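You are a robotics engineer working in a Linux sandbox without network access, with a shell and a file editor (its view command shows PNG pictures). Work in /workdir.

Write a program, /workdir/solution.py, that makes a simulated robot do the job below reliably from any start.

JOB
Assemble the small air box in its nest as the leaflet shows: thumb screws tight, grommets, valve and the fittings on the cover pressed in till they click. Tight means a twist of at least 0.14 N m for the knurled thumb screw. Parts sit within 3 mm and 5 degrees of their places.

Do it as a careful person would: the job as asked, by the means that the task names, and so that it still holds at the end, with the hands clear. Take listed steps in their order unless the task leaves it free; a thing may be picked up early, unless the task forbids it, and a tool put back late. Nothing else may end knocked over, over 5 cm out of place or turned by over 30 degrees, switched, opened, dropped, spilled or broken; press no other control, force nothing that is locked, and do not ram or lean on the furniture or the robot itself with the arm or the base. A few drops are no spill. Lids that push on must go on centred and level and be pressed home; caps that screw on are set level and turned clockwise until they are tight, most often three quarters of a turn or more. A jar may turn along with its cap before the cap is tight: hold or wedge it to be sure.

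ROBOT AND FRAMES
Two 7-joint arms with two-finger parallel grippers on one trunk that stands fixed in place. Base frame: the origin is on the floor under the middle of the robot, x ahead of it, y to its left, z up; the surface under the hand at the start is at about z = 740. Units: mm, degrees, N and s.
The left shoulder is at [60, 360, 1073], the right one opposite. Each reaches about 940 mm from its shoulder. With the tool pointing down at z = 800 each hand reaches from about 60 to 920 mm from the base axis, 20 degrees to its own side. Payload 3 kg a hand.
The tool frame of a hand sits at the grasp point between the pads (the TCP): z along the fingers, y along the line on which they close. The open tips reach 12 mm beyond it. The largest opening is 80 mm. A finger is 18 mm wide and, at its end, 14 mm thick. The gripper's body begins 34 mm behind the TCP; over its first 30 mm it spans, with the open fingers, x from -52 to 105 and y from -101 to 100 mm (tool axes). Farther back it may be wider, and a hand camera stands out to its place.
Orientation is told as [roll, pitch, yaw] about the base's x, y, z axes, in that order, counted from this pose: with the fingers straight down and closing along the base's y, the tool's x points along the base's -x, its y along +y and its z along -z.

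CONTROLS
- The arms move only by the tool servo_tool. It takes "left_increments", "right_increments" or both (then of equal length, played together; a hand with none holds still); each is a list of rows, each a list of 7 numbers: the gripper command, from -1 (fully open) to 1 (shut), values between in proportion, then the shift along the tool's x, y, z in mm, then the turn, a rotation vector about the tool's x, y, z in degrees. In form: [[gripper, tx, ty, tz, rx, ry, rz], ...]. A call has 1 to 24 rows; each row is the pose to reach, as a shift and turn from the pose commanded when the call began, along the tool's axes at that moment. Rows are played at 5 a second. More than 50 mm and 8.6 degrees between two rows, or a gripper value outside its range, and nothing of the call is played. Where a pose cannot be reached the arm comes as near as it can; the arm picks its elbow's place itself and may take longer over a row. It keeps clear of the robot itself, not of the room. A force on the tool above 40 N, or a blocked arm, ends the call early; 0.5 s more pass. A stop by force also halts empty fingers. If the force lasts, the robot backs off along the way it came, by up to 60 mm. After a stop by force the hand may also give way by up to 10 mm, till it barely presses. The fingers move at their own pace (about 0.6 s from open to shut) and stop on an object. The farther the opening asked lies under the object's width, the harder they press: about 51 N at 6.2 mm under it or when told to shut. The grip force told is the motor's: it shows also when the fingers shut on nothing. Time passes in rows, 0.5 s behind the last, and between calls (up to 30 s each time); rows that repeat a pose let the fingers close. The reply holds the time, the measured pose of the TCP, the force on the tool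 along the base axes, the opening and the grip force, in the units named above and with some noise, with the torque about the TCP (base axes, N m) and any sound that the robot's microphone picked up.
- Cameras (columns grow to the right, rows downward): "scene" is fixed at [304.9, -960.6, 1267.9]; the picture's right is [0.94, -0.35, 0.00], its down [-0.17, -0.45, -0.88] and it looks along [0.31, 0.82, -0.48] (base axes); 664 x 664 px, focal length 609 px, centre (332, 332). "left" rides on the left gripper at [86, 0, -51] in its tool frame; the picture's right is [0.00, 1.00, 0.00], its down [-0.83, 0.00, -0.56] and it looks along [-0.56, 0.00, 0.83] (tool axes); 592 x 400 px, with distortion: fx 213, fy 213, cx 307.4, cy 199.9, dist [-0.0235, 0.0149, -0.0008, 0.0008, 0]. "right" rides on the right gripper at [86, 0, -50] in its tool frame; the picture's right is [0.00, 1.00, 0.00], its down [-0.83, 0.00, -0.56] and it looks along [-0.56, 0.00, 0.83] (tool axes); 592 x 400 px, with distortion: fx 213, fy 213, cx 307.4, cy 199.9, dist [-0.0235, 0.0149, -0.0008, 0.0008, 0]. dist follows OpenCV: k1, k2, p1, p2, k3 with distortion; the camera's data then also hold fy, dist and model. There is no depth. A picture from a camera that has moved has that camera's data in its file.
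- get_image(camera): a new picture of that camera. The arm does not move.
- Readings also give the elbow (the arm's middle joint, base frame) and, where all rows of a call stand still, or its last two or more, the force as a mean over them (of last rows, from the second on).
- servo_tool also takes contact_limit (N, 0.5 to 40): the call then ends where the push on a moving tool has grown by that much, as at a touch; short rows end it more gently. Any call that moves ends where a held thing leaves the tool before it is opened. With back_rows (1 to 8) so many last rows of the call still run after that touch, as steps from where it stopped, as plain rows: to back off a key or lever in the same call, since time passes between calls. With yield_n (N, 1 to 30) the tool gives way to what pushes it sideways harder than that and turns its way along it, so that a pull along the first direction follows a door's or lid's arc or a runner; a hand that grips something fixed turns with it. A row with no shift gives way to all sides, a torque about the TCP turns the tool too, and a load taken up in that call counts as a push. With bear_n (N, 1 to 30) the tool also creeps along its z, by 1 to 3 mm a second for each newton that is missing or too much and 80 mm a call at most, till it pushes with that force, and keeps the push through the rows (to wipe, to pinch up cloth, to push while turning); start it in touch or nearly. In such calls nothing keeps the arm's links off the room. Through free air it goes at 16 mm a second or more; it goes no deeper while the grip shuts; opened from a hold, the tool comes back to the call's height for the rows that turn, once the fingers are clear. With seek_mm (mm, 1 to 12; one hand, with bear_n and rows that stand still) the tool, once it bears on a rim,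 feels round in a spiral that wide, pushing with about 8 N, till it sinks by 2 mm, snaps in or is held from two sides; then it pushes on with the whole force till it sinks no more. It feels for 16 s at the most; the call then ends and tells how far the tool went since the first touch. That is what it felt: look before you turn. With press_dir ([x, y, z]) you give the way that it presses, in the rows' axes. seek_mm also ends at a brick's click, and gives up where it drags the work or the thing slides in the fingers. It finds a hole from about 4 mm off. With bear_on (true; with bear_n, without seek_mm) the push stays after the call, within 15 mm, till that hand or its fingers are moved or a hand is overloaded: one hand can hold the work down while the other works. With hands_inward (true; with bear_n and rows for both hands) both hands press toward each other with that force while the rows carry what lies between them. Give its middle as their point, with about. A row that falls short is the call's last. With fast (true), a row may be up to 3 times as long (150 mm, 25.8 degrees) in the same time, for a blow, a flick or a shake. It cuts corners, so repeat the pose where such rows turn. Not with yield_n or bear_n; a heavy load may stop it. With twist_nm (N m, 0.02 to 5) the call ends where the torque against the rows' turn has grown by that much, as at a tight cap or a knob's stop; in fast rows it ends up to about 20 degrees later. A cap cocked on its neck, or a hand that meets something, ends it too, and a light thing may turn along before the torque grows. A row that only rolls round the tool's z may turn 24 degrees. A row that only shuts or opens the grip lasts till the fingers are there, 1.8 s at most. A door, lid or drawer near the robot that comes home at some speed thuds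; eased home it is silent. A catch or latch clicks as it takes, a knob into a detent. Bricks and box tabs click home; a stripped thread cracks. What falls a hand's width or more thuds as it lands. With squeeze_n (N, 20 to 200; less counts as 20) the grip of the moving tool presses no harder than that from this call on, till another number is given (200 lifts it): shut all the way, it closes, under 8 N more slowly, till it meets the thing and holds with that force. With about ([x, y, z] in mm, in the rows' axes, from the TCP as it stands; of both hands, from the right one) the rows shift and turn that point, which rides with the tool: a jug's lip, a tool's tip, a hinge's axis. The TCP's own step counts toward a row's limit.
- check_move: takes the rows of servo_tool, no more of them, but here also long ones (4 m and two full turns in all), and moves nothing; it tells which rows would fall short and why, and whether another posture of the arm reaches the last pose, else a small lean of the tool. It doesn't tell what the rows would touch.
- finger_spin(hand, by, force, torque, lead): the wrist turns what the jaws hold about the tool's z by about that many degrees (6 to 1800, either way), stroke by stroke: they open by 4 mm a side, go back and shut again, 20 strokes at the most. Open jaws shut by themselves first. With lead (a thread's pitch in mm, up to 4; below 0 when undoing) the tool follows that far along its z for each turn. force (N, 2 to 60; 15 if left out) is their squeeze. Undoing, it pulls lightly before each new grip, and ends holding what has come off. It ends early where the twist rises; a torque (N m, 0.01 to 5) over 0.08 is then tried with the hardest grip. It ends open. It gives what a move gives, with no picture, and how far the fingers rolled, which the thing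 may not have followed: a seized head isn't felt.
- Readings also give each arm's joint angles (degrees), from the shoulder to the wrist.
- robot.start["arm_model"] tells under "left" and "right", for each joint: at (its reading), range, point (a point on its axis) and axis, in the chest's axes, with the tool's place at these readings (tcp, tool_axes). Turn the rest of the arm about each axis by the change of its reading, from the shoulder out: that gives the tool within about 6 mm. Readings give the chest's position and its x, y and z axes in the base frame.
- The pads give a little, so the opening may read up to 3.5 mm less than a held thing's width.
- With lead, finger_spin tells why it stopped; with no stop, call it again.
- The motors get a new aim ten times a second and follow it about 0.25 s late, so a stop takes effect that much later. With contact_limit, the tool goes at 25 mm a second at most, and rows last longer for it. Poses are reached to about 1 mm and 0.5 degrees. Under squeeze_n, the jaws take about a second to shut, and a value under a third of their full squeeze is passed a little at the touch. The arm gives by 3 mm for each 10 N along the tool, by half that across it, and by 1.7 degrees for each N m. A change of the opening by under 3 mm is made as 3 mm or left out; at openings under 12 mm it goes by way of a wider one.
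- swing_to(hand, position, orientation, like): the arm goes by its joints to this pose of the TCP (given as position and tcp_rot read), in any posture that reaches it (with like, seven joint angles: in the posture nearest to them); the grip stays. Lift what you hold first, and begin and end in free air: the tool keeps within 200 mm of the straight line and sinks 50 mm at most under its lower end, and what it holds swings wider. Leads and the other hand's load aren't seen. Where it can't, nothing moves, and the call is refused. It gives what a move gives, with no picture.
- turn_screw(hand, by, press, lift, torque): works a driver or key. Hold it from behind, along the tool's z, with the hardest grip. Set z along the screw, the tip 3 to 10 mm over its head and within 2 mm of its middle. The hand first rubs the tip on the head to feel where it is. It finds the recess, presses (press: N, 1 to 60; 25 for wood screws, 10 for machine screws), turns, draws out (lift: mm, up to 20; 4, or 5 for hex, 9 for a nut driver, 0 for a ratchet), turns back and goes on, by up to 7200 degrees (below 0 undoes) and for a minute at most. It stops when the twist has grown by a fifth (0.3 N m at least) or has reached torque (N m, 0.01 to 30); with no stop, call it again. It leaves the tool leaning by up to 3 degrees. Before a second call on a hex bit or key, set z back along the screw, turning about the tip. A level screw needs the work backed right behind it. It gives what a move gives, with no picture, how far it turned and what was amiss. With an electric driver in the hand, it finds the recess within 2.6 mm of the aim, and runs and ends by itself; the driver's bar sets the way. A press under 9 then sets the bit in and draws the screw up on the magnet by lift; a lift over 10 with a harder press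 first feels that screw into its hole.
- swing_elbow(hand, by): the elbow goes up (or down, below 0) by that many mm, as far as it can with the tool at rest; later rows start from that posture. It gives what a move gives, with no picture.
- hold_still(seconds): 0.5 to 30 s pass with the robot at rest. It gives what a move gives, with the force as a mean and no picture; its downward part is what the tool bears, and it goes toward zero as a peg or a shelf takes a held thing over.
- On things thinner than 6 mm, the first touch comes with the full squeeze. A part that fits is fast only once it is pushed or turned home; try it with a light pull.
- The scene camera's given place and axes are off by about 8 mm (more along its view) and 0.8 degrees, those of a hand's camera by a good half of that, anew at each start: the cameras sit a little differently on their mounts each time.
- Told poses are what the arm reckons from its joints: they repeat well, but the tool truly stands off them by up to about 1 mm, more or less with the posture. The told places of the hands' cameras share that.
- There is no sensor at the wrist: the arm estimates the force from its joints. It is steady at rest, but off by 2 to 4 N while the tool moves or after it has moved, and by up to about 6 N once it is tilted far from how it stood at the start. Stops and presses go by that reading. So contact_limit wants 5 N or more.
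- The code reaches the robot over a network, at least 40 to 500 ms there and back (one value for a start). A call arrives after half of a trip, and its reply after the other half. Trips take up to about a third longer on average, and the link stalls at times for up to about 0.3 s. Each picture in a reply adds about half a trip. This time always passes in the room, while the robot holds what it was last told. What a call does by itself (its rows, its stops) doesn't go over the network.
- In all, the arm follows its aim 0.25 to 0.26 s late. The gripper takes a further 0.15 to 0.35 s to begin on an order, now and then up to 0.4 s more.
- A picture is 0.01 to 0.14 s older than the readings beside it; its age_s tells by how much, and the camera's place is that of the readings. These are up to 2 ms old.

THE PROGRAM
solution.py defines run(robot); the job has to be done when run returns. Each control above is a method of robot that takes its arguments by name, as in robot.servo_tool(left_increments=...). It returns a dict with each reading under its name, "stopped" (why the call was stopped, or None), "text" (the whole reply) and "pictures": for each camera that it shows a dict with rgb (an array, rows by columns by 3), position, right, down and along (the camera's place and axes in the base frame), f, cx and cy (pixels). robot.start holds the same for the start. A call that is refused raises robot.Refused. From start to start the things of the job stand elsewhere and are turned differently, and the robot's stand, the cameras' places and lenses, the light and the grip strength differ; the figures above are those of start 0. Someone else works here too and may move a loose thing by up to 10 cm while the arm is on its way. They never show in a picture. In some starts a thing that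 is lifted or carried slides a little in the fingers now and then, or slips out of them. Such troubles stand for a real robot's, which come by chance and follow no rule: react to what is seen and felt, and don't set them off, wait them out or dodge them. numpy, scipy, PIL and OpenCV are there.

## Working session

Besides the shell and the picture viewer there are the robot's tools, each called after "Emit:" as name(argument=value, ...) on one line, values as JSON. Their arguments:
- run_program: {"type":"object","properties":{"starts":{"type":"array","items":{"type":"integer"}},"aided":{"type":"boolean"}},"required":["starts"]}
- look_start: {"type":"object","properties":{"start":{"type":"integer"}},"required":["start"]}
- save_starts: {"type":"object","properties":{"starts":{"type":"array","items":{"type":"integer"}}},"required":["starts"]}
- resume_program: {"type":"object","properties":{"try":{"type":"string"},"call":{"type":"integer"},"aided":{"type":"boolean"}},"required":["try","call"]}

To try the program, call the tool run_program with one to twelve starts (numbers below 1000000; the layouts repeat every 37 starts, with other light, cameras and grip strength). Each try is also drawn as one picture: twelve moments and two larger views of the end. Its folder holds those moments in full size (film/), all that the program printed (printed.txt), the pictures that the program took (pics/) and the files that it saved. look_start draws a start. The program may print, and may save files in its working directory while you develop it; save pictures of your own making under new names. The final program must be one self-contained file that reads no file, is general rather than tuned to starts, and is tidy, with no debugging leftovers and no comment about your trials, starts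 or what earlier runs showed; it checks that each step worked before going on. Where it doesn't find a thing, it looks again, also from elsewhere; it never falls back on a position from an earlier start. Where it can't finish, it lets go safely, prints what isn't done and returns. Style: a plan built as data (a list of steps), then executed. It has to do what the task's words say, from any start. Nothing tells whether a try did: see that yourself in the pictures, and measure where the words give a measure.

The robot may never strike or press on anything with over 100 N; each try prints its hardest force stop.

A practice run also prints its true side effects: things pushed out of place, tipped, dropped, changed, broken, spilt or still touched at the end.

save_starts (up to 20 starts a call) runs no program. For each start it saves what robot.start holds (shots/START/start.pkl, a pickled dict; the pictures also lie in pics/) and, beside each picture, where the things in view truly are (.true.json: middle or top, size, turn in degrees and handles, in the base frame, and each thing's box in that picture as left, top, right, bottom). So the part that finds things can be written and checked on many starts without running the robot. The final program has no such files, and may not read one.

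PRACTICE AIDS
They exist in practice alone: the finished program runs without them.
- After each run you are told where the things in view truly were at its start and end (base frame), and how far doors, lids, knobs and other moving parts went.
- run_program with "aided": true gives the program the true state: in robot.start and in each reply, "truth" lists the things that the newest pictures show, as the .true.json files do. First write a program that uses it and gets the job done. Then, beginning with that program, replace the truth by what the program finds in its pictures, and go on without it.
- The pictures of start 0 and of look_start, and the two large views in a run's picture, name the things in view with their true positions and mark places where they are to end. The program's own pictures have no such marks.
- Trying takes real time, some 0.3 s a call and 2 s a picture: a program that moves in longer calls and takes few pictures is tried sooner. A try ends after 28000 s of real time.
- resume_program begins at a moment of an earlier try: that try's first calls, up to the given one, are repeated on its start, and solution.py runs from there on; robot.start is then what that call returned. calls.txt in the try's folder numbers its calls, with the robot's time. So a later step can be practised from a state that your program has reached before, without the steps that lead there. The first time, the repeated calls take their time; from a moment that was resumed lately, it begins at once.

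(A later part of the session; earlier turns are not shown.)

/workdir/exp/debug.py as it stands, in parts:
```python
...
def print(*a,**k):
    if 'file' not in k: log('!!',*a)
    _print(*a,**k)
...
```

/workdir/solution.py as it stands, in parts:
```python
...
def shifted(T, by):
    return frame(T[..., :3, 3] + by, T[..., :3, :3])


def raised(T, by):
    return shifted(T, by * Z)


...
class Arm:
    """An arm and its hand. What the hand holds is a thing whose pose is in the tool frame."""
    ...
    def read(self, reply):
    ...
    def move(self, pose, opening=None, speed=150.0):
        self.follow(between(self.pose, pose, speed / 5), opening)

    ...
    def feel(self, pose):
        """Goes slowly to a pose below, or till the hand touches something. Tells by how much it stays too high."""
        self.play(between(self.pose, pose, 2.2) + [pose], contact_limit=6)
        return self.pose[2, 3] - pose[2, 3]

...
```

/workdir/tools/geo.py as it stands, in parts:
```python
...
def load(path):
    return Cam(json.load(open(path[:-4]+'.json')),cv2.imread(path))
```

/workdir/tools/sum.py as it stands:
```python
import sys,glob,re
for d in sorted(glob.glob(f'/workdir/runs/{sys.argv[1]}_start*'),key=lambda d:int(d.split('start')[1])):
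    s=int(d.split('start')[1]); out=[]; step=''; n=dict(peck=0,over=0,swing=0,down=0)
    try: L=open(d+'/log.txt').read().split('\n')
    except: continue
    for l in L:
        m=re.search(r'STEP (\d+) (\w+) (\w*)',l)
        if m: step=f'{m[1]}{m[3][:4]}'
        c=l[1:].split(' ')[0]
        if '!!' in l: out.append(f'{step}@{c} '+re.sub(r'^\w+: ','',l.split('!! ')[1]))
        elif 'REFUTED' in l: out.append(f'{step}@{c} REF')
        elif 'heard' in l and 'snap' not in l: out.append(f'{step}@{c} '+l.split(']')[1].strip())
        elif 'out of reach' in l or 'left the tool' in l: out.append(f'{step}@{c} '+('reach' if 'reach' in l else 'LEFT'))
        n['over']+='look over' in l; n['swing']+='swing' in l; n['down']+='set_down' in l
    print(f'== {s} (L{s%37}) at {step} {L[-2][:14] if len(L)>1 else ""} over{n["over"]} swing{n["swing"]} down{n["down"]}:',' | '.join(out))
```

```bash
cd /workdir && cat src/50_find.py
```

```text
# ------------------------------------------------------------- finding things

# A colour: red, green and blue as shares of the largest, their tolerance, and the range of the largest.
COLOURS = {
    "blue": ((0.36, 0.54, 1), 0.27, 0.0, 2.0),
    "black": ((1, 1, 1), 0.3, 0.0, 0.68),
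    "orange": ((1, 0.5, 0.3), 0.22, 0.2, 2.0),
    "red": ((1, 0.33, 0.28), 0.24, 0.15, 2.0),
    "yellow": ((1, 0.78, 0.36), 0.27, 0.15, 2.0),
    "green": ((0.35, 1, 0.5), 0.38, 0.1, 2.0),
    "rubber": ((0.95, 0.95, 1), 0.3, 0.0, 0.72),
    "grey": ((0.93, 0.95, 1), 0.36, 0.0, 2.0),
}
BENCH = (260, 1040, -680, 680)      # where things may lie: the least and greatest x and y


def has_colour(colours, name):
    hue, tolerance, darkest, lightest = COLOURS[name]
    r, g, b = np.moveaxis(colours, -1, 0)
    value = np.maximum(np.maximum(r, g), b)
    miss = sum(((channel + 0.05) / (value + 0.05) - share) ** 2 for channel, share in zip((r, g, b), hue))
    return (miss < tolerance ** 2) & (value >= darkest) & (value <= lightest)


def lattice(box, heights, step):
    return np.stack(np.meshgrid(np.arange(box[0], box[1], step), np.arange(box[2], box[3], step), heights,
                                indexing="ij"), -1).astype("f4")


def vote(views, points, test):
    """For each point, the share of the views near it in which test(view, pixels) gives 1; -1 abstains."""
    shape, points = points.shape[:-1], points.reshape(-1, 3)
    yes, asked = np.zeros(len(points)), np.full(len(points), 0.25)
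    for view in views:
        distance = np.linalg.norm(points - view.eye.astype("f4"), axis=1)
        i = np.flatnonzero(distance < 380)
        uv = view.project(points[i])
        shown = sample(view.free, uv, cv2.INTER_NEAREST) > 0
        i, answers = i[shown], test(view, uv[shown])
        yes[i] += (answers > 0) * (200 / distance[i]) ** 2
        asked[i] += (answers >= 0) * (200 / distance[i]) ** 2
    return (yes / asked).reshape(shape)


def peaks(values, size, least):
    """The indices of the local maxima, the highest first."""
    at = np.argwhere((values == ndimage.maximum_filter(values, size)) & (values > least))
    return at[np.argsort(-values[tuple(at.T)])]


def nearest_views(thing, views, count=6, others=()):
    """The views that show a thing best."""
    def worth(view):
        points = skin[view.shows(skin)]
        for other in others:
            points = points[~other.hides(points, view.eye)]
        return (len(points) / len(skin)) ** 0.5 / np.linalg.norm(view.eye - thing.middle)

    skin = thing.skin[::len(thing.shape.skin) // 40]
    worths = {view: worth(view) for view in views if np.linalg.norm(view.eye - thing.middle) < 420}
    return [v for v in sorted(worths, key=worths.get, reverse=True)[:count] if worths[v] > 0.3 * max(worths.values())]


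LARGE = {"housing": ("black", 50), "cover": ("black", 10), "grid": ("black", 5), "filter": ("orange", 20)}


def flat_guesses(kind, views, box=BENCH, step=3.5):
    """Poses at which a large thing, flat on the table, would cover a patch of its colour."""
    colour, height = LARGE[kind]
    shape, points = SHAPES[kind], lattice(box, [TABLE + height], step)
    seen = vote(views, points, lambda view, uv: has_colour(view.colours(uv), colour))[..., 0].astype("f4")
    half, yaws, match = int(shape.radius / step) + 5, np.arange(0, 180, 4.0), []
    for yaw in yaws:
        cells = np.round(shape.skin[shape.skin_colours == ""] @ turn(Z, yaw).T / step).astype(int) + half
        inside = np.zeros((2 * half + 1,) * 2, "u1")
        inside[cells[:, 0], cells[:, 1]] = 1
        around = cv2.dilate(inside, np.ones((7, 7), "u1")) - inside
        match.append(cv2.filter2D(seen, -1, inside / inside.sum() - around / around.sum(), borderType=cv2.BORDER_CONSTANT))
    return [flat(*points[i, j, 0, :2], TABLE, yaws[np.argmax([m[i, j] for m in match])] + flip)
            for i, j in peaks(np.max(match, 0), 21, 0.05)[:4] for flip in (0, 180)]


def find_large(kind, views, others):
    guesses = [Thing(kind, SHAPES[kind], pose) for pose in flat_guesses(kind, views)]
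    return max((fit(t, nearest_views(t, views, 4), others, (9, 7, 5, 4, 3, 2), RESTING) for t in guesses),
               key=lambda t: t.score, default=None)


def find_station(views):
    """The housing in its nest and the trays behind it. The cameras' mounts are corrected on them."""
    def blue_behind(pose):
        return vote(views, place(pose, SHAPES["trays"].skin[::9]), lambda v, uv: has_colour(v.colours(uv), "blue")).mean()

    pose = max(flat_guesses("housing", views), key=blue_behind, default=np.eye(4))
    station = [Thing(kind, SHAPES[kind], pose) for kind in ("housing", "trays")]
    if blue_behind(pose) < 0.2:
        return station
    near = [v for v in views if np.linalg.norm(station[1].skin[::9] - v.eye, axis=1).min() < 270
            or np.linalg.norm(station[0].middle - v.eye) < 270]
    calibrate(station, near)
    return [fit(t, nearest_views(t, near, 8), station, (2, 1.5), RESTING) for t in station]


def find_leaflet(views, station):
    """The leaflet, which stands behind the trays."""
    guess = Thing("leaflet", SHAPES["leaflet"], station @ flat(0, 240, 0))
    near = [v for v in views if np.linalg.norm(v.eye - place(guess.pose, 40 * Z)) < 330]
    near = sorted(near, key=lambda v: -len(seen_edges(guess, v)[0]))[:6]
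    return max((fit(guess.at(guess.pose @ flat(x, y, 0)), near, (), (8, 6, 4, 3, 2, 1.5), RESTING)
                for x in range(-28, 29, 7) for y in range(-12, 13, 6)), key=lambda t: t.score)


SCENERY = ("leaflet", "room")
SMALL = {"cap": "red", "valve": "red", "bung": "yellow", "bush": "yellow", "elbow": "green", "straightener": "grey",
         "grommet": "rubber", "screw": "grey", "baffle": "grey", "sensor": "grey"}
LIKELY, CLEAR = 0.3, 0.37       # the scores at which a part is worth a close look, and at which that look bears it out
SURE = {"grommet": 0.58, "screw": 0.42, "sensor": 0.4}      # those at which no better one is sought, if not 0.5
NOT_ROUND = ("baffle", "elbow", "sensor")
LYING = {"screw": (75, 90), "bush": (80, 90), "grommet": (67, 90), "bung": (62, 98)}       # the tilts at which a part rests on its side, if not only at 90


def covered(view, things, colour=None):
    """Where the things' pieces (those of one colour, if given) lie in the picture."""
    mask = np.zeros(view.rgb.shape[:2], "u1")
    for thing in things:
        for piece in (p for p in thing.shape.solids if colour is None or (p.colour or "") == colour):
            points = place(thing.pose, piece.wire)
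            ahead = (points - view.eye) @ view.pose[:3, 2] > 5
            if ahead.any():
                cv2.fillConvexPoly(mask, cv2.convexHull(np.round(view.project(points[ahead])).astype("i4")), 1)
    return mask


def strange(view, known):
    """1 where the picture shows neither the bare table nor a known thing, 0 where it does, -1 where it can't tell."""
    def morph(mask, how, size):
        return cv2.morphologyEx(mask.astype("u1"), how, cv2.getStructuringElement(cv2.MORPH_ELLIPSE, (size, size))) > 0

    colours, edges = view.colours(), view.edges()
    blue, bright = has_colour(colours, "blue"), ~has_colour(colours, "grey")
    trays = covered(view, [t for t in known if t.kind == "trays"])
    plain = covered(view, [t for t in known if t.kind in ("housing", "cover", "grid", *SCENERY)], "")
    rest = covered(view, [t for t in known if t.kind not in ("trays", "housing", "cover", "grid", *SCENERY)]) \
        | covered(view, known, "card")
    sharp = (np.hypot(edges[..., 0], edges[..., 1]) > 0.035) & ~morph(trays | plain | rest, cv2.MORPH_DILATE, 9)
    dark = has_colour(colours, "rubber") & morph(sharp, cv2.MORPH_DILATE, 11)
    odd = np.where(trays, ~blue, bright | dark | morph(sharp, cv2.MORPH_CLOSE, 11))
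    odd = morph(odd & ~(blue & morph(trays, cv2.MORPH_DILATE, 7)), cv2.MORPH_OPEN, 5)
    hidden = morph(plain, cv2.MORPH_DILATE, 3) & ~(bright & odd) | morph(rest, cv2.MORPH_DILATE, 5)
    return np.where(hidden, -1, odd).astype("i2")


def spots(kind, points, weights):
    """The middles of the places where the weights gather, the fullest first."""
    reach, weights = min(SHAPES[kind].radius, 40), weights.copy()
    cells = ((points[:, :2] - points[:, :2].min(0, initial=1e9)) / 3 + 0.5).astype(int)
    while weights.sum() > 1:
        mass = np.zeros(cells.max(0) + 1, "f4")
        np.maximum.at(mass, tuple(cells.T), weights)
        mass = cv2.GaussianBlur(mass, (0, 0), reach / 9, borderType=cv2.BORDER_CONSTANT)[tuple(cells.T)]
        if mass.max() < 0.04:
            return
        middle = points[np.argmax(mass)]
        share = weights * (1 - np.sum((points - middle)[:, :2] ** 2, 1) / reach ** 2).clip(1e-9)
        yield share @ points / share.sum()
        weights[np.linalg.norm((points - middle)[:, :2], axis=1) < 0.7 * reach] = 0


def sphere(count):
    k = np.arange(count) + 0.5
    return turn(Z, 137.508 * k) @ turn(Y, np.degrees(np.arccos(1 - 2 * k / count)))


@functools.cache
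def turns_of(kind):
    """Ways in which a part may lie, the upright one first, and the weights of its edges as seen from all round."""
    shape, yaws = SHAPES[kind], turn(Z, np.arange(0, 360, 6 if kind == "baffle" else 22.5))
    if kind == "baffle":
        turns = yaws[:30]
    elif kind in NOT_ROUND:
        turns = np.concatenate([yaws, (sphere(44)[:, None] @ yaws).reshape(-1, 3, 3)])
    else:
        tilts = (10, 20) if kind in ("cap", "straightener") else LYING.get(kind, [90])
        turns = np.concatenate([[np.eye(3), turn(Y, 180)], sphere(70), *(turn(Z, np.arange(0, 360, 12)) @ turn(Y, a) for a in tilts)])
    eyes = sphere(200)[:, :, 2]
    weights = np.zeros((len(eyes), len(shape.points)), "f4")
    for row, eye in zip(weights, eyes):
        i, silhouette = shape.outline(shape.middle + 200 * eye)
        row[i] = shape.lengths[i] * np.where(silhouette, 1.0, 0.6)
    return turns, eyes, weights


def guesses_near(kind, centre, floor, views):
    """Poses near a point, between the table and a floor, that put a part's edges on the views' edges; the best first."""
    shape, (turns, eyes, table) = SHAPES[kind], turns_of(kind)
    wide, middle = 3 * round(min(0.45 * shape.radius, 18) / 3), shape.skin.mean(0)
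    offsets = (shape.points - middle) @ np.swapaxes(turns, 1, 2)
    tangents = shape.tangents @ np.swapaxes(turns, 1, 2)
    bottom = floor - 21 if floor > TABLE + 21 else TABLE - 2
    shifts = lattice((-wide, wide + 1) * 2, np.arange(bottom + 5, floor + 30, 3) - centre[2], 3).reshape(-1, 3)
    lowest = centre[2] + shifts[:, 2] + offsets[..., 2].min(1)[:, None]
    possible = (lowest > bottom) & (lowest < floor + 3)
    shifts, possible = shifts[possible.any(0)], possible[:, possible.any(0)]
    hits, total = np.zeros(possible.shape, "f4"), np.full((len(turns), 1), 15.0)
    for view in views:
        weights = table[np.argmax((view.eye - centre) @ turns @ eyes.T, axis=1)]
        h, i = np.nonzero(weights)
        uv = view.project(centre + offsets[h, i])
        along = view.project(centre + offsets[h, i] + 0.1 * tangents[h, i]) - uv
        slant = np.round(np.arctan2(along[:, 0], -along[:, 1]) * 8 / np.pi).astype(int) % 8
        moves = np.round(view.project(centre + shifts) - view.project(centre)).astype(int)
        low, high = np.floor(uv.min(0)) + moves.min(0), np.ceil(uv.max(0)) + moves.max(0) + 1
        if (high - low).max() > 500:
            continue
        contrast = view.edges(np.dstack(np.meshgrid(*map(np.arange, low, high))))
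        size = np.hypot(contrast[..., :1], contrast[..., 1:])
        contrast = cv2.GaussianBlur(contrast * size / (size ** 2 + FAINT ** 2), (0, 0), 0.9)
        strength = contrast @ np.array([(np.cos(a), np.sin(a)) for a in np.arange(8) * np.pi / 4], "f4").T
        strides = 8 * np.array([1, strength.shape[1]])
        cells, cell = np.unique(np.round(uv - low).astype(int) @ strides + slant, return_inverse=True)
        moves, move = np.unique(moves @ strides, return_inverse=True)
        template = sparse.csr_matrix((weights[h, i], (h, cell)), (len(turns), len(cells)))
        strength = np.maximum(strength, 0.5 * strength)
        hits += np.hstack([template @ strength.take(cells[:, None] + moves[k:k + 32]) for k in range(0, len(moves), 32)])[:, move]
        total += weights.sum(1, keepdims=True)
    merits, guesses = possible * hits / total, []
    worth = merits.max(1) * total[:, 0] ** 0.2
    while len(guesses) < 5 and worth.max() > 0:
        h = np.argmax(worth * (turns[:, 2, 2] > 0.999) if not guesses else worth)
        guesses.append(Thing(kind, shape, frame(centre + shifts[np.argmax(merits[h])] - turns[h] @ middle, turns[h]), merits[h].max()))
        worth[(angle(turns[:, :, 2], turns[h, :, 2]) < 25) & ((kind not in NOT_ROUND) | (angle(turns[:, :, 0], turns[h, :, 0]) < 25))] = 0
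    return [t for t in guesses if t.score > max(0.7 * merits.max(), 0.1)]


def guesses_in_holes(kind, centre, others):
    """The part standing in a hole near a point, as deep as it goes."""
    shape = SHAPES[kind]
    for other, hole in ((t, h) for t in others if t.kind == "trays" for h in t.shape.holes):
        at = hole.high.mean(0)
        if np.linalg.norm((place(other.pose, at) - centre)[:2]) < 0.5 * shape.radius + 5:
            for yaw in (0, 90, 180, 270) if kind in NOT_ROUND else (0,):
                poses = (flat(*at[:2], z, yaw) for z in np.arange(2, at[2] - 4))
                for pose in itertools.islice((T for T in poses if not other.shape.blocks(place(T, shape.skin), 0.5).any()), 1):
                    yield Thing(kind, shape, other.pose @ pose)


def judged(thing, views, others, relief):
    """The thing, its score lowered if little of it shows, if its colour is wrong, or if it couldn't lie so."""
    right = seen = 0
    for view in views:
        points, normals = thing.skin[::3], thing.shape.skin_normals[::3] @ thing.pose[:3, :3].T
        keep = (np.sum(normals * unit(view.eye - points), 1) > 0.3) & view.shows(points)
        for other in others:
            keep[keep] = ~other.hides(points[keep], view.eye)
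        colours, own = view.colours(view.project(points[keep])), thing.shape.skin_colours[::3][keep]
        right += np.where(own == "blue", has_colour(colours, "blue"), has_colour(colours, SMALL[thing.kind])).sum()
        seen += keep.sum()
    sunk = np.any([thing.skin[:, 2] < TABLE - 2.5] + [o.shape.blocks(place(inverse(o.pose), thing.skin), 2) for o in others], 0)
    afloat = np.min(thing.skin[:, 2] - relief.at(thing.skin, 2))
    colour, shown = right / (seen + 1), seen / max(len(views), 1) / len(thing.shape.skin[::3])
    thing.score *= min(1, colour / 0.65) * min(1, shown / 0.16) ** 0.5 * np.exp(-8 * sunk.mean() - max(afloat - 3, 0) / 15)
    return thing


def at_rest(thing, views, others, relief):
    """The thing in a nearby pose in which it could rest on a level floor, if the views bear that out."""
    axis, found = thing.pose[:3, 2], [thing]
    for lean in (a for a in (0, 180, *LYING.get(thing.kind, [90])) if abs(a - tilt(thing.pose)) < 18):
        across = unit(np.cross(Z, axis + 1e-6 * X))
        rest = thing.at(twisted(thing.pose, turn(across, lean - tilt(thing.pose)), thing.middle))
        drop = np.min(rest.skin[:, 2] - relief.at(rest.skin))
        for aside in (0, -3, 3) if thing.kind in ("screw", "bush") and 0 < lean < 180 else (0,):
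            guess = rest.at(shifted(rest.pose, aside * across - drop * Z * (abs(drop) < 4)))
            found.append(judged(fit(guess, views, others, (3, 2, 2, 1.5), RESTING if abs(drop) < 4 else LEVEL),
                                views, others, relief))
    return max(found, key=lambda t: t.score * (0.83 if t is thing else 1))


def best_near(kind, centre, views, known, relief):
    """A part's best pose near a point."""
    probe = Thing(kind, SHAPES[kind], frame(centre - SHAPES[kind].middle + 6 * Z))
    others = [t for t in known if np.linalg.norm(t.middle - centre) < t.shape.radius + 50]
    views = nearest_views(probe, views, 6, others)
    guesses = guesses_near(kind, centre, min(relief.at(centre, 12), centre[2] + 8), views[:4])
    found = [fit(t, views, others, (4, 3, 2, 1.5)) for t in guesses] \
        + [fit(t, views, others, (2, 1.5), LEVEL) for t in guesses_in_holes(kind, centre, others)]
    best = max((judged(t, views, others, relief) for t in found), key=lambda t: t.score, default=probe)
    return at_rest(best, views, others, relief) if best.score > 0.2 else best


def find_small(wanted, views, known, box, refuted=()):
    """The small parts in a region, but for the refuted ones; wanted tells how many of each kind there are at most."""
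    def mark(view, uv):
        return sample(marks[view], uv, cv2.INTER_NEAREST)

    def coloured(view, uv):
        return np.where(mark(view, uv) > 0, has_colour(view.colours(uv), SMALL[kind]), mark(view, uv))

    relief, points = Relief(known), lattice(box, [7, 13, 20, 45], 3.0)
    points[..., 2] += relief.at(points) * (1, 1, 1, 0) + (0, 0, 0, TABLE)      # the last is for a screw on its tip
    points = points[(points[..., 2] > relief.at(points)) & (Relief(t for t in known if t.kind in SCENERY).at(points) == TABLE)]
    marks, found = {view: strange(view, known) for view in views}, []
    points = points[vote(views, points, mark) > 0.3]
    for kind in (k for k in wanted if wanted[k]):
        tries = wanted[kind] + (8 if kind in ("sensor", "baffle", "elbow") else 20)
        guesses, best = [], []
        for centre in itertools.islice(spots(kind, points, vote(views, points, coloured) ** 3 * np.where(points[:, 2] == TABLE + 45, 3 * (kind == "screw"), 1)), tries):
            guesses.append(best_near(kind, centre, views, known + found, relief))
            best = []
            for thing in sorted(guesses, key=lambda t: -t.score):
                if thing.score > LIKELY and all(np.linalg.norm(t.middle - thing.middle) > 11 for t in found + best + [t for t in refuted if t.kind == kind]):
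                    best.append(thing)
            if sum(t.score > SURE.get(kind, 0.5) for t in best) >= wanted[kind]:
                break
        for thing in best[:wanted[kind]]:
            found.append(thing)
            points = points[thing.shape.depth(place(inverse(thing.pose), points)) < -7]
    return found
```

```bash
cd /workdir && python3 tools/sum.py 032 | cut -c1-220 | head -150; cat runs/034_start77/printed.txt | head -70
```

```text
== 74 (L0) at 41 [1416 3199s] ! over3 swing144 down3: 5grom@232 REF | 5grom@232 the grommet is not where it was set down | 18cove@717 REF | 30scre@1118 heard pop | 30scre@1119 heard pop | 10bush@1134 heard pop | 41@1416 
== 77 (L3) at 7bush [7183 12239s]  over289 swing1351 down1: 16grid@463 the grid can't be fitted with this grasp | 18cove@668 heard pop | 8bush@753 the bush does not sit as deep as it should | 7bush@765 REF | 7bush@821 RE
== 79 (L5) at 1grom [1795 3077s] ! over30 swing254 down6: 3grom@161 LEFT | 3grom@161 the left arm stopped: stopped in row 10 (left hand): the held thing left the tool; the commanded pose is now the measured one | 3grom@1
== 81 (L7) at 7bush [7418 10984s]  over314 swing1267 down4: 5grom@271 LEFT | 5grom@271 the right arm stopped: stopped in row 1 (right hand): the held thing left the tool; the commanded pose is now the measured one | 13ba
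== 83 (L9) at 41 [1665 3332s] ! over19 swing185 down7: 3grom@163 LEFT | 14valv@528 the valve has moved | 14valv@535 REF | 23scre@856 REF | 33elbo@1466 the elbow can't be fitted with this grasp | 33elbo@1494 the elbow can
== 90 (L16) at 26scre [1419 2810s] ! over13 swing127 down7: 3grom@163 LEFT | 3grom@163 the left arm stopped: stopped in row 1 (left hand): the held thing left the tool; the commanded pose is now the measured one | 5grom@
== 105 (L31) at 7bush [6682 11684s]  over289 swing958 down6: 14valv@515 the jaws did not close on the valve as planned | 14valv@592 the valve can't be fitted with this grasp | 16grid@673 REF | 17filt@728 the filter can't
== 110 (L36) at 7bush [3603 6338s] ! over106 swing535 down2: 1grom@117 the grommet has moved | 3grom@180 REF | 14valv@476 the valve can't be fitted with this grasp | 21scre@802 heard thud | 22scre@813 a screw does not st
start t1193.4 [610.3, 55.1, 875.8] F [0.7, -0.2, -0.3] w 45.7 40.1  
    elem[612, 101, 802]t0 cove[610, 101, 851]t1 grom[577, 218, 766]t0 grom[576, -18, 766]t0 grom[644, -18, 766]t0
860 t1195.6 [610.4, 55.7, 859.9] F [0.3, -1.2, -0.3] w 45.7 39.4  
z859.0 t1196.8 [610.5, 54.6, 859.6] F [0.2, -0.3, -0.1] w 45.7 39.7  
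z858.3 t1198.0 [610.0, 55.5, 857.9] F [-0.4, -0.6, 0.0] w 45.7 40.1  
z857.6 t1199.2 [610.1, 55.0, 857.6] F [-0.8, -0.7, 0.5] w 45.7 40.4  
z856.9 t1200.4 [610.4, 55.0, 856.5] F [-0.7, -1.4, 1.8] w 45.7 39.8  
z856.2 t1201.6 [610.4, 55.1, 856.6] F [-0.7, -0.3, 1.7] w 45.7 39.6  
z855.5 t1202.8 [610.3, 55.1, 856.4] F [-1.0, -0.8, 4.5] w 45.7 39.6  
z854.8 t1204.0 [610.4, 55.1, 856.4] F [-2.4, -0.5, 8.5] w 45.7 40.1  
z854.1 t1205.2 [610.6, 55.0, 856.3] F [-3.2, 0.1, 11.5] w 45.7 40.0  
    elem[611, 101, 802]t0 cove[610, 101, 832]t0 grom[577, 218, 766]t0 grom[576, -18, 766]t0 grom[644, -18, 766]t0
bear10 t1207.3 [610.6, 55.0, 856.4] F [-2.7, -0.3, 8.3] w 45.7 39.9  
bear20 t1209.0 [611.0, 54.9, 856.4] F [-5.5, 1.5, 18.0] w 45.7 40.0  
bear30 t1210.6 [611.0, 54.9, 856.3] F [-7.3, 3.2, 29.0] w 45.7 40.4  
[1. 0. 0.] t1213.6 [613.0, 54.5, 855.7] F [-3.0, -1.2, 6.5] w 45.7 40.2  
[-1. -0. -0.] t1216.2 [607.7, 55.4, 855.9] F [2.9, 0.1, 3.8] w 45.7 39.5  
[0. 1. 0.] t1218.8 [610.5, 56.6, 855.6] F [-0.3, -4.1, 3.1] w 45.7 39.6  
[-0. -1. -0.] t1221.4 [611.2, 52.1, 856.0] F [-0.5, 1.2, 0.8] w 45.7 40.0  
    elem[610, 99, 802]t0 cove[611, 100, 832]t0 grom[576, 218, 766]t0 grom[576, -18, 766]t0 grom[644, -18, 766]t0
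```

```bash
cd /workdir && cat runs/033_start77/printed.txt | head -50; cat exp/pop.py; ls runs/033_start77 runs/032_start77 | head -80; grep -n "pop" -B12 -A12 runs/032_start77/log.txt | head -80 | cut -c1-200
```

```text
start t1197.0 [609.9, 55.5, 855.7] F [0.6, 0.4, 1.7] w 45.7 40.3  stopped in row 11 (left hand): the force on the tool changed
    elem[610, 101, 802]t0 cove[609, 101, 832]t0 grom[575, 211, 780]t113 grom[576, -18, 766]t0 grom[644, -18, 766]t0
still t1200.3 [610.0, 55.4, 856.1] F [-0.4, 0.3, -0.1] w 45.7 40.3  
still t1203.1 [610.0, 55.4, 856.2] F [-0.4, 0.3, -0.1] w 45.7 39.5  
    elem[610, 101, 802]t0 cove[610, 101, 832]t0 grom[569, 213, 776]t91 grom[576, -18, 766]t0 grom[644, -18, 766]t0
jaws t1205.1 [610.0, 55.3, 856.2] F [0.2, 0.3, 1.3] w 48.6 0.1  
    elem[610, 101, 802]t0 cove[610, 101, 832]t0 grom[569, 213, 776]t91 grom[576, -18, 766]t0 grom[644, -18, 766]t0
jaws t1207.1 [610.0, 55.4, 856.2] F [0.1, 0.3, 1.2] w 57.6 0.0  
    elem[610, 101, 802]t0 cove[610, 101, 832]t0 grom[569, 213, 776]t91 grom[576, -18, 766]t0 grom[644, -18, 766]t0
up t1209.0 [610.1, 55.3, 881.0] F [0.4, -0.5, 0.8] w 57.6 0.0  
    elem[610, 101, 802]t0 cove[610, 101, 832]t0 grom[569, 213, 776]t91 grom[576, -18, 766]t0 grom[644, -18, 766]t0

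import pickle
np.set_printoptions(precision=1,suppress=True,linewidth=200)
def run(robot):
    d=pickle.load(open('/workdir/runs/027_start0/state11.pkl','rb'))
    robot.start={**d['start'],**robot.start}
    R=Arm(robot,'right'); R.asked=0
    def show(tag):
        r=R.reply; h=r.get('heard'); s=r.get('stopped')
        p=robot.get_image(camera='right'); t=p.get('truth') or []
        t=t['things'] if isinstance(t,dict) else t
        print(tag,R.pose[:3,3],np.array(r['right_force']),h,(s or '')[:60],' '.join(x['name'].split()[-1][:2]+'%d,%d,%d'%tuple(x['centre']) for x in t if abs(x['centre'][0]-610)<90 and abs(x['centre'][1]+50)<140 and x['centre'][2]>758 and x['name'].split()[-1][:2] in 'sc co bu gr'))
    top=R.pose
    R.play(between(R.pose,raised(top,848.5-top[2,3]),2.2),contact_limit=6); show('848')
    R.jaws(35); show('open')
    R.move(raised(top,846-top[2,3]))
    R.read(robot.finger_spin(hand='right',by=400,force=15,torque=0.18,lead=0.8)); show('spin')
runs/032_start77:
calls.txt
film
film.png
log.txt
looks.pkl
pics
printed.txt
solution.py
state1.pkl
state10.pkl
state11.pkl
state12.pkl
state13.pkl
state14.pkl
state15.pkl
state16.pkl
state17.pkl
state18.pkl
state2.pkl
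state3.pkl
state4.pkl
state5.pkl
state6.pkl
state7.pkl
state8.pkl
state9.pkl

runs/033_start77:
calls.txt
film
film.png
pics
printed.txt
solution.py
245-[641 1147s]   measured cover[ 445.1 -274.3  769.1] t0 s0.64 local [ 374.  -164.9   29.1] moved 0.3 0 (was s0.68)
246-[641 1147s]   way L w44/58 d0y161-d0y-0 t0 (0.2/0.2)
247-[642 1147s]       swing_elbow
248-[645 1156s]     sighted housing [0.4 0.8 0.4] 0.0 s0.68 n1
249-[646 1156s]       swing_elbow
250-[647 1158s]       swing_elbow
251-[654 1174s]     feel -0.3 z793.4 xy[-0.5 -0.4] 
252-[655 1176s]     grip True w45.7/44.0 gf39.7
253-[657 1177s]     load [ 0.3  0.1 -0.5] [-0.6  0.4 -0.3] s0.59 w45.7 gf40.1
254-[657 1177s]   insert
255-[661 1187s]     load [-0.1 -0.2 -0.1] [ 0.  -0.1  0.1] s0.56 w45.7 gf40.2
256-[667 1197s]     feel 0.0 z855.7 xy[-0.3  0.8] touch
257:[668 1197s]      heard pop
258-[669 1200s]   released at [-1.7  0.3 62.6] tilt 0.2
259-[673 1204s]       swing_elbow
260-[678 1215s]     sighted housing [0.2 0.5 0.3] 0.0 s0.53 n3
261-[678 1215s]   seat [-1.2 -0.8  0.3] tilt 0.1 yaw 0.39
262-[683 1228s]     feel -0.5 z855.7 xy[-0.1  0.5] 
263-[684 1228s]      stopped: stopped in row 1 (left hand): the force on the tool passed its limit at 40 N (the readings are from after the stop); the commanded pose is now the measured one
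264-[684 1230s]     grip True w46.1/44.0 gf40.1
265-[697 1246s]       swing_elbow
266-[698 1248s]       swing_elbow
267-[701 1256s]     sighted housing [0.1 0.6 0.4] 0.0 s0.51 n3
268-[701 1256s]   seat [ 0.3  0.9 -0.1] tilt 0.2 yaw -0.41
269-[706 1269s]     feel -0.4 z855.1 xy[0.1 0.2] 
```

```bash
cd /workdir && for s in 74 77 79 81 83 90 105 110; do echo == $s; awk '/STEP 7 /{exit} /STEP [246] /{p=1} /STEP [135] /{p=0} p' runs/032_start$s/log.txt | cut -c1-150 | grep -v swing | head -24; done
```

```text
== 74
[143 250s] STEP 2 press grommet try 1 cpu 28
[146 256s]     feel 5.4 z788.4 xy[-0.  -0.4] touch
[147 256s]      heard snap
[147 259s]     bear(30, 8) d[ 1.  -0.3 -1.3] z787.1 F[-8.   6.5 29.6]
[187 330s] STEP 4 press grommet try 1 cpu 31
[191 337s]     feel 5.2 z788.2 xy[ 0.7 -0.6] touch
[192 337s]      heard snap
[192 340s]     bear(30, 8) d[ 0.  -1.  -1.3] z786.9 F[-8.2  8.8 29.7]
[293 539s] STEP 6 press grommet try 1 cpu 49
[298 549s]     feel 5.8 z788.8 xy[0.6 0.1] touch
[299 549s]      heard snap
[299 549s]      stopped: stopped in row 8 (right hand): the force on the tool passed its limit at 40 N (the readings are from after the stop); the com
[299 551s]     bear(30, 8) d[ 1.3 -0.2 -1.1] z787.7 F[0.2 0.5 1.8]
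== 77
[133 236s] STEP 2 press grommet try 1 cpu 29
[138 244s]     feel 5.9 z788.9 xy[-0.2  0.1] touch
[139 244s]      heard snap
[139 247s]     bear(30, 8) d[ 0.7  1.3 -1.2] z787.7 F[-12.2 -11.6  29.4]
[177 315s] STEP 4 press grommet try 1 cpu 32
[180 321s]     feel 5.5 z788.5 xy[0.5 0.1] touch
[181 321s]      stopped: stopped in row 3 (left hand): the force on the tool passed its limit at 40 N (the readings are from after the stop); the comm
[181 322s]     bear(30, 8) d[ 0.7 -0.4 -0.1] z788.4 F[ 0.9 -0.8  1.5]
[182 324s]     bear(15,) d[-0.1 -0.2 -0.1] z788.3 F[-4.7  3.8 16.1]
[183 324s]      heard snap
[183 324s]      stopped: stopped in row 14 (left hand): the force on the tool passed its limit at 42 N (the readings are from after the stop); the com
[184 329s]     bear(8,) d[0. 0. 0.] z787.3 F[-0.1  1.8  9.8]
[218 390s] STEP 6 press grommet try 1 cpu 34
[221 396s]     feel 5.7 z788.7 xy[ 0.1 -0.1] touch
[222 396s]      heard snap
[222 398s]     bear(30, 8) d[ 0.2  0.  -1.4] z787.3 F[-9.   5.8 29.6]
== 79
[131 218s] STEP 2 press grommet try 1 cpu 28
[134 223s]     feel 5.5 z788.5 xy[0.7 0.4] touch
[135 223s]      heard snap
[135 226s]     bear(30, 8) d[ 0.2  0.  -1.2] z787.3 F[-11.4   6.7  31.4]
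[226 400s] STEP 4 press grommet try 1 cpu 44
[230 408s]     feel 5.6 z788.6 xy[ 0.5 -0.1] touch
[231 408s]      heard snap
[231 410s]     bear(30, 8) d[-0.1  0.  -1.3] z787.3 F[-13.1  10.9  30. ]
[694 1204s] STEP 2 press grommet try 2 cpu 145
[697 1210s]     feel -0.3 z782.7 xy[-0.4  0.9] 
[698 1212s] !! press: the grommet does not sit as deep as it should
[943 1648s] STEP 2 press grommet try 3 cpu 183
[946 1654s]     feel 5.7 z788.7 xy[0.3 1.3] touch
[947 1654s]      heard snap
[947 1656s]     bear(30, 8) d[ 0.9  1.1 -1.3] z787.4 F[-9.7 -8.4 29.8]
[948 1658s] STEP 4 press grommet try 2 cpu 183
[954 1673s]     feel 0.1 z783.1 xy[0.9 0.2] 
[955 1674s] !! press: the grommet does not sit as deep as it should
[1389 2362s] STEP 2 press grommet try 4 cpu 242
[1393 2373s]     feel 9.5 z792.5 xy[-0.7  0.7] touch
[1394 2375s] !! press: the grommet does not sit as deep as it should
[1729 2952s] STEP 2 press grommet try 5 cpu 284
[1734 2960s]     feel 4.5 z787.5 xy[ 0.4 -0. ] touch
[1735 2960s]      stopped: stopped in row 4 (right hand): the force on the tool passed its limit at 40 N (the readings are from after the stop); the c
== 81
[124 176s] STEP 2 press grommet try 1 cpu 25
[127 180s]     feel 5.8 z788.8 xy[-0.2 -0.5] touch
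[128 180s]      heard snap
[128 182s]     bear(30, 8) d[ 1.  -0.2 -1.3] z787.5 F[-8.3  9.5 29.1]
[193 299s] STEP 4 press grommet try 1 cpu 37
[197 309s]     feel 5.6 z788.6 xy[0.1 0. ] touch
[198 309s]      heard snap
[198 312s]     bear(30, 8) d[ 0.3 -0.1 -1.1] z787.5 F[-7.8 -4.  31. ]
[316 524s] STEP 6 press grommet try 1 cpu 62
[319 529s]     feel 5.7 z788.7 xy[0.6 0.5] touch
[320 529s]      heard snap
[320 529s]      stopped: stopped in row 7 (right hand): the force on the tool passed its limit at 44 N (the readings are from after the stop); the com
[320 531s]     bear(30, 8) d[-0.4  0.  -1.2] z787.5 F[ 0.1 -0.6  4. ]
== 83
[135 202s] STEP 2 press grommet try 1 cpu 27
[140 210s]     feel 5.8 z788.8 xy[ 0.6 -0. ] touch
[141 210s]      heard snap
[141 212s]     bear(30, 8) d[ 0.2  0.2 -1.2] z787.6 F[-12.2   6.5  30. ]
[183 278s] STEP 4 press grommet try 1 cpu 29
[188 285s]     feel 5.9 z788.9 xy[ 0.7 -0.7] touch
[189 285s]      heard snap
[189 287s]     bear(30, 8) d[ 0.4 -0.4 -1.3] z787.6 F[-8.4  8.4 29. ]
[232 358s] STEP 6 press grommet try 1 cpu 32
[235 364s]     feel 5.9 z788.9 xy[-0.  -0.1] touch
[236 364s]      heard snap
[236 366s]     bear(30, 8) d[ 0.  -0.2 -1.3] z787.6 F[-13.4  11.2  30.4]
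== 90
[135 209s] STEP 2 press grommet try 1 cpu 29
[139 219s]     feel 5.8 z788.8 xy[-0.4 -0.2] touch
[140 219s]      heard snap
[140 222s]     bear(30, 8) d[ 0.9  0.4 -1.5] z787.3 F[-7.9  4.6 30.4]
[267 406s] STEP 4 press grommet try 1 cpu 35
[271 412s]     feel 5.8 z788.8 xy[ 0.2 -0.9] touch
[272 412s]      heard snap
[272 415s]     bear(30, 8) d[ 0.7 -0.3 -1.4] z787.4 F[-10.4   6.2  30.1]
[312 482s] STEP 6 press grommet try 1 cpu 38
[315 487s]     feel 5.5 z788.5 xy[-0. -0.] touch
[316 487s]      heard snap
[316 487s]      stopped: stopped in row 6 (right hand): the force on the tool passed its limit at 41 N (the readings are from after the stop); the com
[316 489s]     bear(30, 8) d[ 0.1  0.  -1. ] z787.5 F[-2.9 -0.5  6.4]
== 105
[140 253s] STEP 2 press grommet try 1 cpu 26
[144 260s]     feel 5.6 z788.6 xy[0.6 0.3] touch
[145 260s]      heard snap
[145 263s]     bear(30, 8) d[ 1.1 -0.5 -1.2] z787.4 F[-7.5  4.8 29.9]
[219 411s] STEP 4 press grommet try 1 cpu 39
[223 422s]     feel 5.7 z788.7 xy[-0.   0.3] touch
[224 422s]      heard snap
[224 425s]     bear(30, 8) d[ 0.4 -0.2 -1.1] z787.6 F[-10.7  -2.8  31.1]
[290 564s] STEP 6 press grommet try 1 cpu 51
[293 571s]     feel 5.7 z788.7 xy[-0.1  0.2] touch
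[294 571s]      heard snap
[294 574s]     bear(30, 8) d[ 0.9 -0.7 -1.2] z787.5 F[-9.8 -3.6 29.9]
== 110
[160 256s] STEP 2 press grommet try 1 cpu 32
[164 262s]     feel 5.6 z788.6 xy[ 0.4 -0.3] touch
[165 262s]      heard snap
[165 262s]      stopped: stopped in row 4 (left hand): the force on the tool passed its limit at 40 N (the readings are from after the stop); the comm
[165 263s]     bear(30, 8) d[ 2.3 -0.7 -1. ] z787.6 F[0.1 3.5 4.5]
[220 356s] STEP 4 press grommet try 1 cpu 35
[223 362s]     feel 5.7 z788.7 xy[ 1.5 -0.9] touch
[224 362s]      heard snap
[224 364s]     bear(30, 8) d[-0.3 -2.6 -1.2] z787.5 F[-7.6  7.3 30.2]
[275 450s] STEP 6 press grommet try 1 cpu 46
[278 455s]     feel 5.8 z788.8 xy[ 0.5 -0.1] touch
[279 455s]      heard snap
[279 457s]     bear(30, 8) d[ 1.5  0.3 -1.4] z787.4 F[-8.9 -5.8 29.6]
```

```bash
cd /workdir && for s in 79 81 74 105 110; do echo "== $s"; grep -n "heard.*pop" -B7 -A2 runs/032_start$s/log.txt | grep -v swing | cut -c1-190 | head -50; done
```

```text
== 79
259-[668 1156s]   stock(8 views): grommet[575.4 117.6 765. ] t2 s0.52 | missing []
260-[674 1171s]   measured grommet[575.1 118.5 765.8] t0 s0.54 local [-117.9  -34.5   25.8] moved 1.2 2 (was s0.52)
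261-[674 1171s]   way L w22/36 u0y-90-u0y-90 t0 (0.2/0.2)
264-[682 1186s]     feel -0.3 z778.0 xy[-0.2 -0.3] 
265-[683 1188s]     grip True w19.9/21.6 gf27.6
266:[684 1188s]      heard pop
267-[685 1189s]     load [-0.2 -0.2  0.1] [ 0.   1.6 -0. ] s0.48 w19.9 gf26.9
268-[685 1189s]   insert
--
352-[918 1607s]   measured grommet[ 576.7 -118.5  765.5] t3 s0.53 local [119.  -33.3  25.5] moved 0.7 3 (was s0.45)
353-[918 1607s]   way R w22/36 d3y90-d0y90 t0 (0.3/0.3)
356-[927 1626s]     feel -0.5 z779.5 xy[ 0.8 -0.3] 
357-[928 1628s]     grip True w21.1/21.6 gf27.3
358:[929 1628s]      heard pop
359-[930 1629s]     load [-0.2 -0.2 -0.3] [-0.4  1.4  0. ] s0.42 w21.1 gf27.1
360-[930 1629s]   insert
--
488-[1236 2168s]   way L w22/36 u0y-90-u0y-90 t0 (0.3/0.3)
491-[1242 2182s]     feel -0.0 z779.8 xy[0.2 0.4] 
492-[1243 2183s]     grip True w21.1/21.6 gf27.6
493-[1245 2185s]     load [ 0.1 -0.3 -0.1] [ 0.1  7.7 -0. ] s0.46 w21.1 gf27.9
494-[1245 2185s]   insert
495:[1246 2185s]      heard pop
== 81
421-[1176 1765s]   measured screw[748.2 -74.  765.1] t0 s0.66 local [ 24.2 188.3  25.1] moved 0.2 0 (was s0.66)
422-[1176 1765s]   measured screw[743.7 106.  750.7] t90 s0.60 local [-155.9  183.8   10.7] moved 0.4 0 (was s0.56)
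423-[1176 1765s]   stock(8 views): baffle[639.3 -82.1 756.9] t0 s0.35 | missing []
424-[1183 1784s]   measured baffle[637.2 -80.3 755.7] t0 s0.34 local [30.5 77.3 15.7] moved 3.0 0 (was s0.35)
425-[1191 1794s]   measured baffle[637.2 -80.5 755.8] t0 s0.34 local [30.6 77.4 15.8] moved 2.9 0 (was s0.35)
426-[1191 1794s]   way L* w76/80 u1y175-u1y175 t0 (4.5/6.0)
427-[1200 1818s]     feel -0.4 z772.9 xy[ 0.1 -0. ] 
428:[1201 1818s]      heard pop, pop
429-[1201 1821s]     grip False w0.9/75.7 gf15.4
430-[1202 1824s] !! fit_part: the jaws did not close on the baffle as planned
== 74
465-[1105 2573s]     turn 17 tz-0.35 gf38.6
466-[1106 2574s]     jaws 32 tz-0.04
467-[1108 2577s] STEP 30 tighten screw try 1 cpu 95
470-[1114 2588s]     sighted cover [ 1.8 -0.7  0.1] -0.3 s0.53 n1
471-[1117 2594s]     feel -0.4 z840.8 xy[0.4 0.7] 
472:[1118 2594s]      heard pop
473-[1118 2595s]     jaws 0 tz-0.09
474:[1119 2595s]      heard pop
475-[1119 2595s]      stopped: stopped in row 3 (left hand): the torque grew by the amount asked; the commanded pose is now the measured one
476-[1119 2597s]     turn -357 tz-0.06 gf39.4
--
481-[1122 2602s] STEP 6 press grommet try 2 cpu 95
482-[1122 2602s] STEP 8 press bush try 2 cpu 95
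483-[1126 2615s]     feel 4.1 z795.6 xy[-0.2  0.3] touch
484-[1127 2618s]     bear(25, 8) d[ 1.5  1.  -0.2] z795.4 F[-5.5 -5.4 24.5]
485-[1128 2619s] STEP 10 press bush try 2 cpu 96
487-[1133 2634s]     feel 5.6 z797.1 xy[-0.  -1.2] touch
488:[1134 2634s]      heard pop
489-[1134 2634s]      stopped: stopped in row 4 (left hand): the force on the tool passed its limit at 40 N (the readings are from after the stop); the commanded pose is now the measured one
490-[1134 2636s]     bear(25, 8) d[ 0.3 -3.3 -0.2] z796.9 F[-0.7 -0.3  1. ]
== 105
369-[919 1766s]     load [-0.7  0.1  0.8] [ 0.2  0.5 -0.3] s0.46 w20.7 gf41.1
370-[919 1766s]     sighted cover [ 0.6 -0.3 -0.3] -0.3 s0.68 n1
371-[923 1771s]     load [-0.8  0.   0.5] [ 0.1 -1.8 -0.3] s0.56 w20.7 gf41.0
372-[923 1771s]     sighted cover [ 0.7 -0.6 -0.1] -0.3 s0.69 n1
373-[930 1782s]     feel 8.7 z853.5 xy[ 0. -0.] touch
374-[935 1789s]     feel 8.7 z853.5 xy[-0.2  0.4] touch
375-[940 1796s]     feel -0.2 z844.6 xy[-0.1 -0.3] 
376:[941 1796s]      heard pop
377:[942 1798s]      heard pop
378-[942 1799s]   released at [69.6 77.1 65.6] tilt 0.3
379-[942 1799s] STEP 2 press grommet try 2 cpu 103
== 110
408-[987 1904s]     load [-0.6  0.2 -0.1] [ 0.1 -1.8 -0.1] s0.58 w20.4 gf32.3
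409-[987 1904s]   insert
410-[990 1912s]     load [ 0.2  0.  -0.7] [ 0.3 -2.2 -0.4] s0.53 w20.4 gf32.0
411-[990 1912s]     sighted cover [-0.7  0.5 -0.1] -0.3 s0.49 n1
412-[994 1916s]     load [0.2 0.1 0.1] [ 0.  -0.2 -0.1] s0.50 w20.4 gf32.3
413-[994 1916s]     sighted cover [-0.2  0.6 -0.2] -0.4 s0.48 n1
414-[996 1920s]     feel 0.1 z847.6 xy[0.4 0.4] 
415:[998 1921s]      heard pop
416-[998 1922s]   released at [ 68.4 -76.9  65.5] tilt 0.2
417-[998 1922s] STEP 2 press grommet try 2 cpu 96
--
429-[1011 1951s]     feel 4.0 z795.5 xy[-0.   0.1] touch
430-[1012 1953s]     bear(25, 8) d[ 0.7  0.4 -0.1] z795.4 F[-5.7 -8.3 24.8]
431-[1013 1954s] STEP 15 press valve try 2 cpu 96
432-[1014 1955s] STEP 24 run_down screw try 1 cpu 96
433-[1017 1959s]     sighted cover [-1.  -1.1  0.6] -0.0 s0.42 n1
434-[1021 1965s]     feel -0.4 z846.3 xy[-0.4  0. ] 
435-[1022 1966s]     grip True w20.4/21.3 gf32.2
436:[1024 1967s]      heard pop
437-[1024 1967s]      stopped: it has come off its thread and is still held
438-[1024 2027s]     spin 900.0 z845.3
```

```bash
cd /workdir && cat > exp/head.py <<'EOF'

import pickle,sys
np.set_printoptions(precision=1,suppress=True,linewidth=200)
def begin(robot,run):
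    import glob
    d=pickle.load(open(sorted(glob.glob(f'/workdir/runs/{run}/state*.pkl'))[0],'rb')); robot.start={**d['start'],**robot.start}
    arms=[Arm(robot,s) for s in ('left','right')]
    for a,m in zip(arms,d['mounts']): a.rig.mount,a.rig.offset=m
    return arms
OUT=open('out.txt','w')
def out(*a): print(*a,file=OUT,flush=True)
def show(arm,tag):
    r=arm.reply; s=arm.side; out(tag,'t%.1f'%r['t'],r[s+'_position'],'F',r[s+'_force'],'w',r[s+'_gripper_width'],r[s+'_finger_force'],r.get('heard') or '',(r.get('stopped') or '')[:60])
def truth(robot,names=('grommet','housing','cover','filter','bush','sleeve'),cam='scene'):
    p=robot.get_image(camera=cam); t=p.get('truth') or []; t=t['things'] if isinstance(t,dict) else t
    out('   ',p.get('heard') or '',*[f"{x['name'].split()[-1][:4]}{[round(v) for v in x['centre']]}t{x.get('tilt')}".replace(' ','') for x in t if any(n in x['name'] for n in names)])
    return t
EOF
cat src/[1-8]*.py exp/head.py > solution.py; cat >> solution.py <<'EOF'
def run(robot):
    L,R=begin(robot,'032_start77'); L.asked=0
    t=truth(robot); out(t[0]); out([x['name'] for x in t])
    top=L.pose; z0=855.7+L.rig.offset[2]*0
    rng=np.random.default_rng(1)
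    for k in range(24):
        d=np.r_[rng.uniform(-.8,.8,2),0]
        up=shifted(raised(top,868-top[2,3]),d); L.move(up,speed=70)
        L.feel(raised(up,-14)); show(L,f'{k} feel')
        L.read(robot.hold_still(seconds=1)); 
        if L.reply.get('heard'): show(L,'still')
        truth(robot)
EOF
```

```text
(no output)
```

Emit:
resume_program(try="032_start77", call=666, aided=true)

```text
start 77: the program ran to its end; ended at 1335 s after 97 calls; force stops 0; side effects: ab cover is still touched; picture: runs/035_start77/film.png
truly, at the start (base frame, mm): water baffle middle [747.0, -132.0, 753.0], turned 0.0 degrees; support grid middle [876.0, 432.0, 744.0], turned 82.0 degrees; small filter element middle [539.0, 350.0, 758.0], turned -92.0 degrees; small air box cover middle [445.0, -274.0, 769.0], turned 71.0 degrees; brass bush middle [714.0, -87.0, 752.0], turned 27.0 degrees; brass bush middle [730.0, -50.0, 755.0], turned -165.0 degrees; brass bush middle [723.0, 1.0, 755.0], turned 88.0 degrees; flow straightener middle [786.0, -278.0, 766.0], turned -38.0 degrees; mounting grommet middle [497.0, 148.0, 749.0], turned 83.0 degrees; mounting grommet middle [734.0, 357.0, 749.0], turned 44.0 degrees; mounting grommet middle [855.0, 340.0, 749.0], turned -180.0 degrees; knurled thumb screw middle [803.0, 259.0, 748.0], turned 24.0 degrees; knurled thumb screw middle [798.0, 124.0, 765.0], turned -90.0 degrees; knurled thumb screw middle [905.0, -169.0, 748.0], turned -40.0 degrees; knurled thumb screw middle [798.0, 28.0, 765.0], turned -90.0 degrees; drain valve middle [748.0, 458.0, 749.0], turned 96.0 degrees
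truly, at the end (base frame, mm): small filter element middle [610.0, 101.0, 802.0], turned -91.0 degrees; small air box cover middle [609.0, 101.0, 832.0], turned -91.0 degrees; brass bush middle [644.0, -18.0, 771.0], turned -119.0 degrees; brass bush middle [575.0, -18.0, 771.0], turned 16.0 degrees; flow straightener middle [786.0, -278.0, 766.0], turned -38.0 degrees; mounting grommet middle [575.0, -18.0, 766.0], turned -22.0 degrees; mounting grommet middle [643.0, -18.0, 766.0], turned -21.0 degrees; knurled thumb screw middle [803.0, 259.0, 748.0], turned 24.0 degrees; knurled thumb screw middle [798.0, 124.0, 765.0], turned -90.0 degrees; knurled thumb screw middle [905.0, -169.0, 748.0], turned -40.0 degrees; knurled thumb screw middle [798.0, 28.0, 765.0], turned -90.0 degrees; blanking bung middle [795.0, -56.0, 750.0], turned -103.0 degrees; air temperature sensor middle [786.0, -98.0, 755.0], turned -90.0 degrees; breather elbow middle [795.0, -146.0, 759.0], turned -90.0 degrees; outlet dust cap middle [875.0, -258.0, 754.0], turned -55.0 degrees; small air box housing middle [610.0, 100.0, 775.0], turned -90.0 degrees
```

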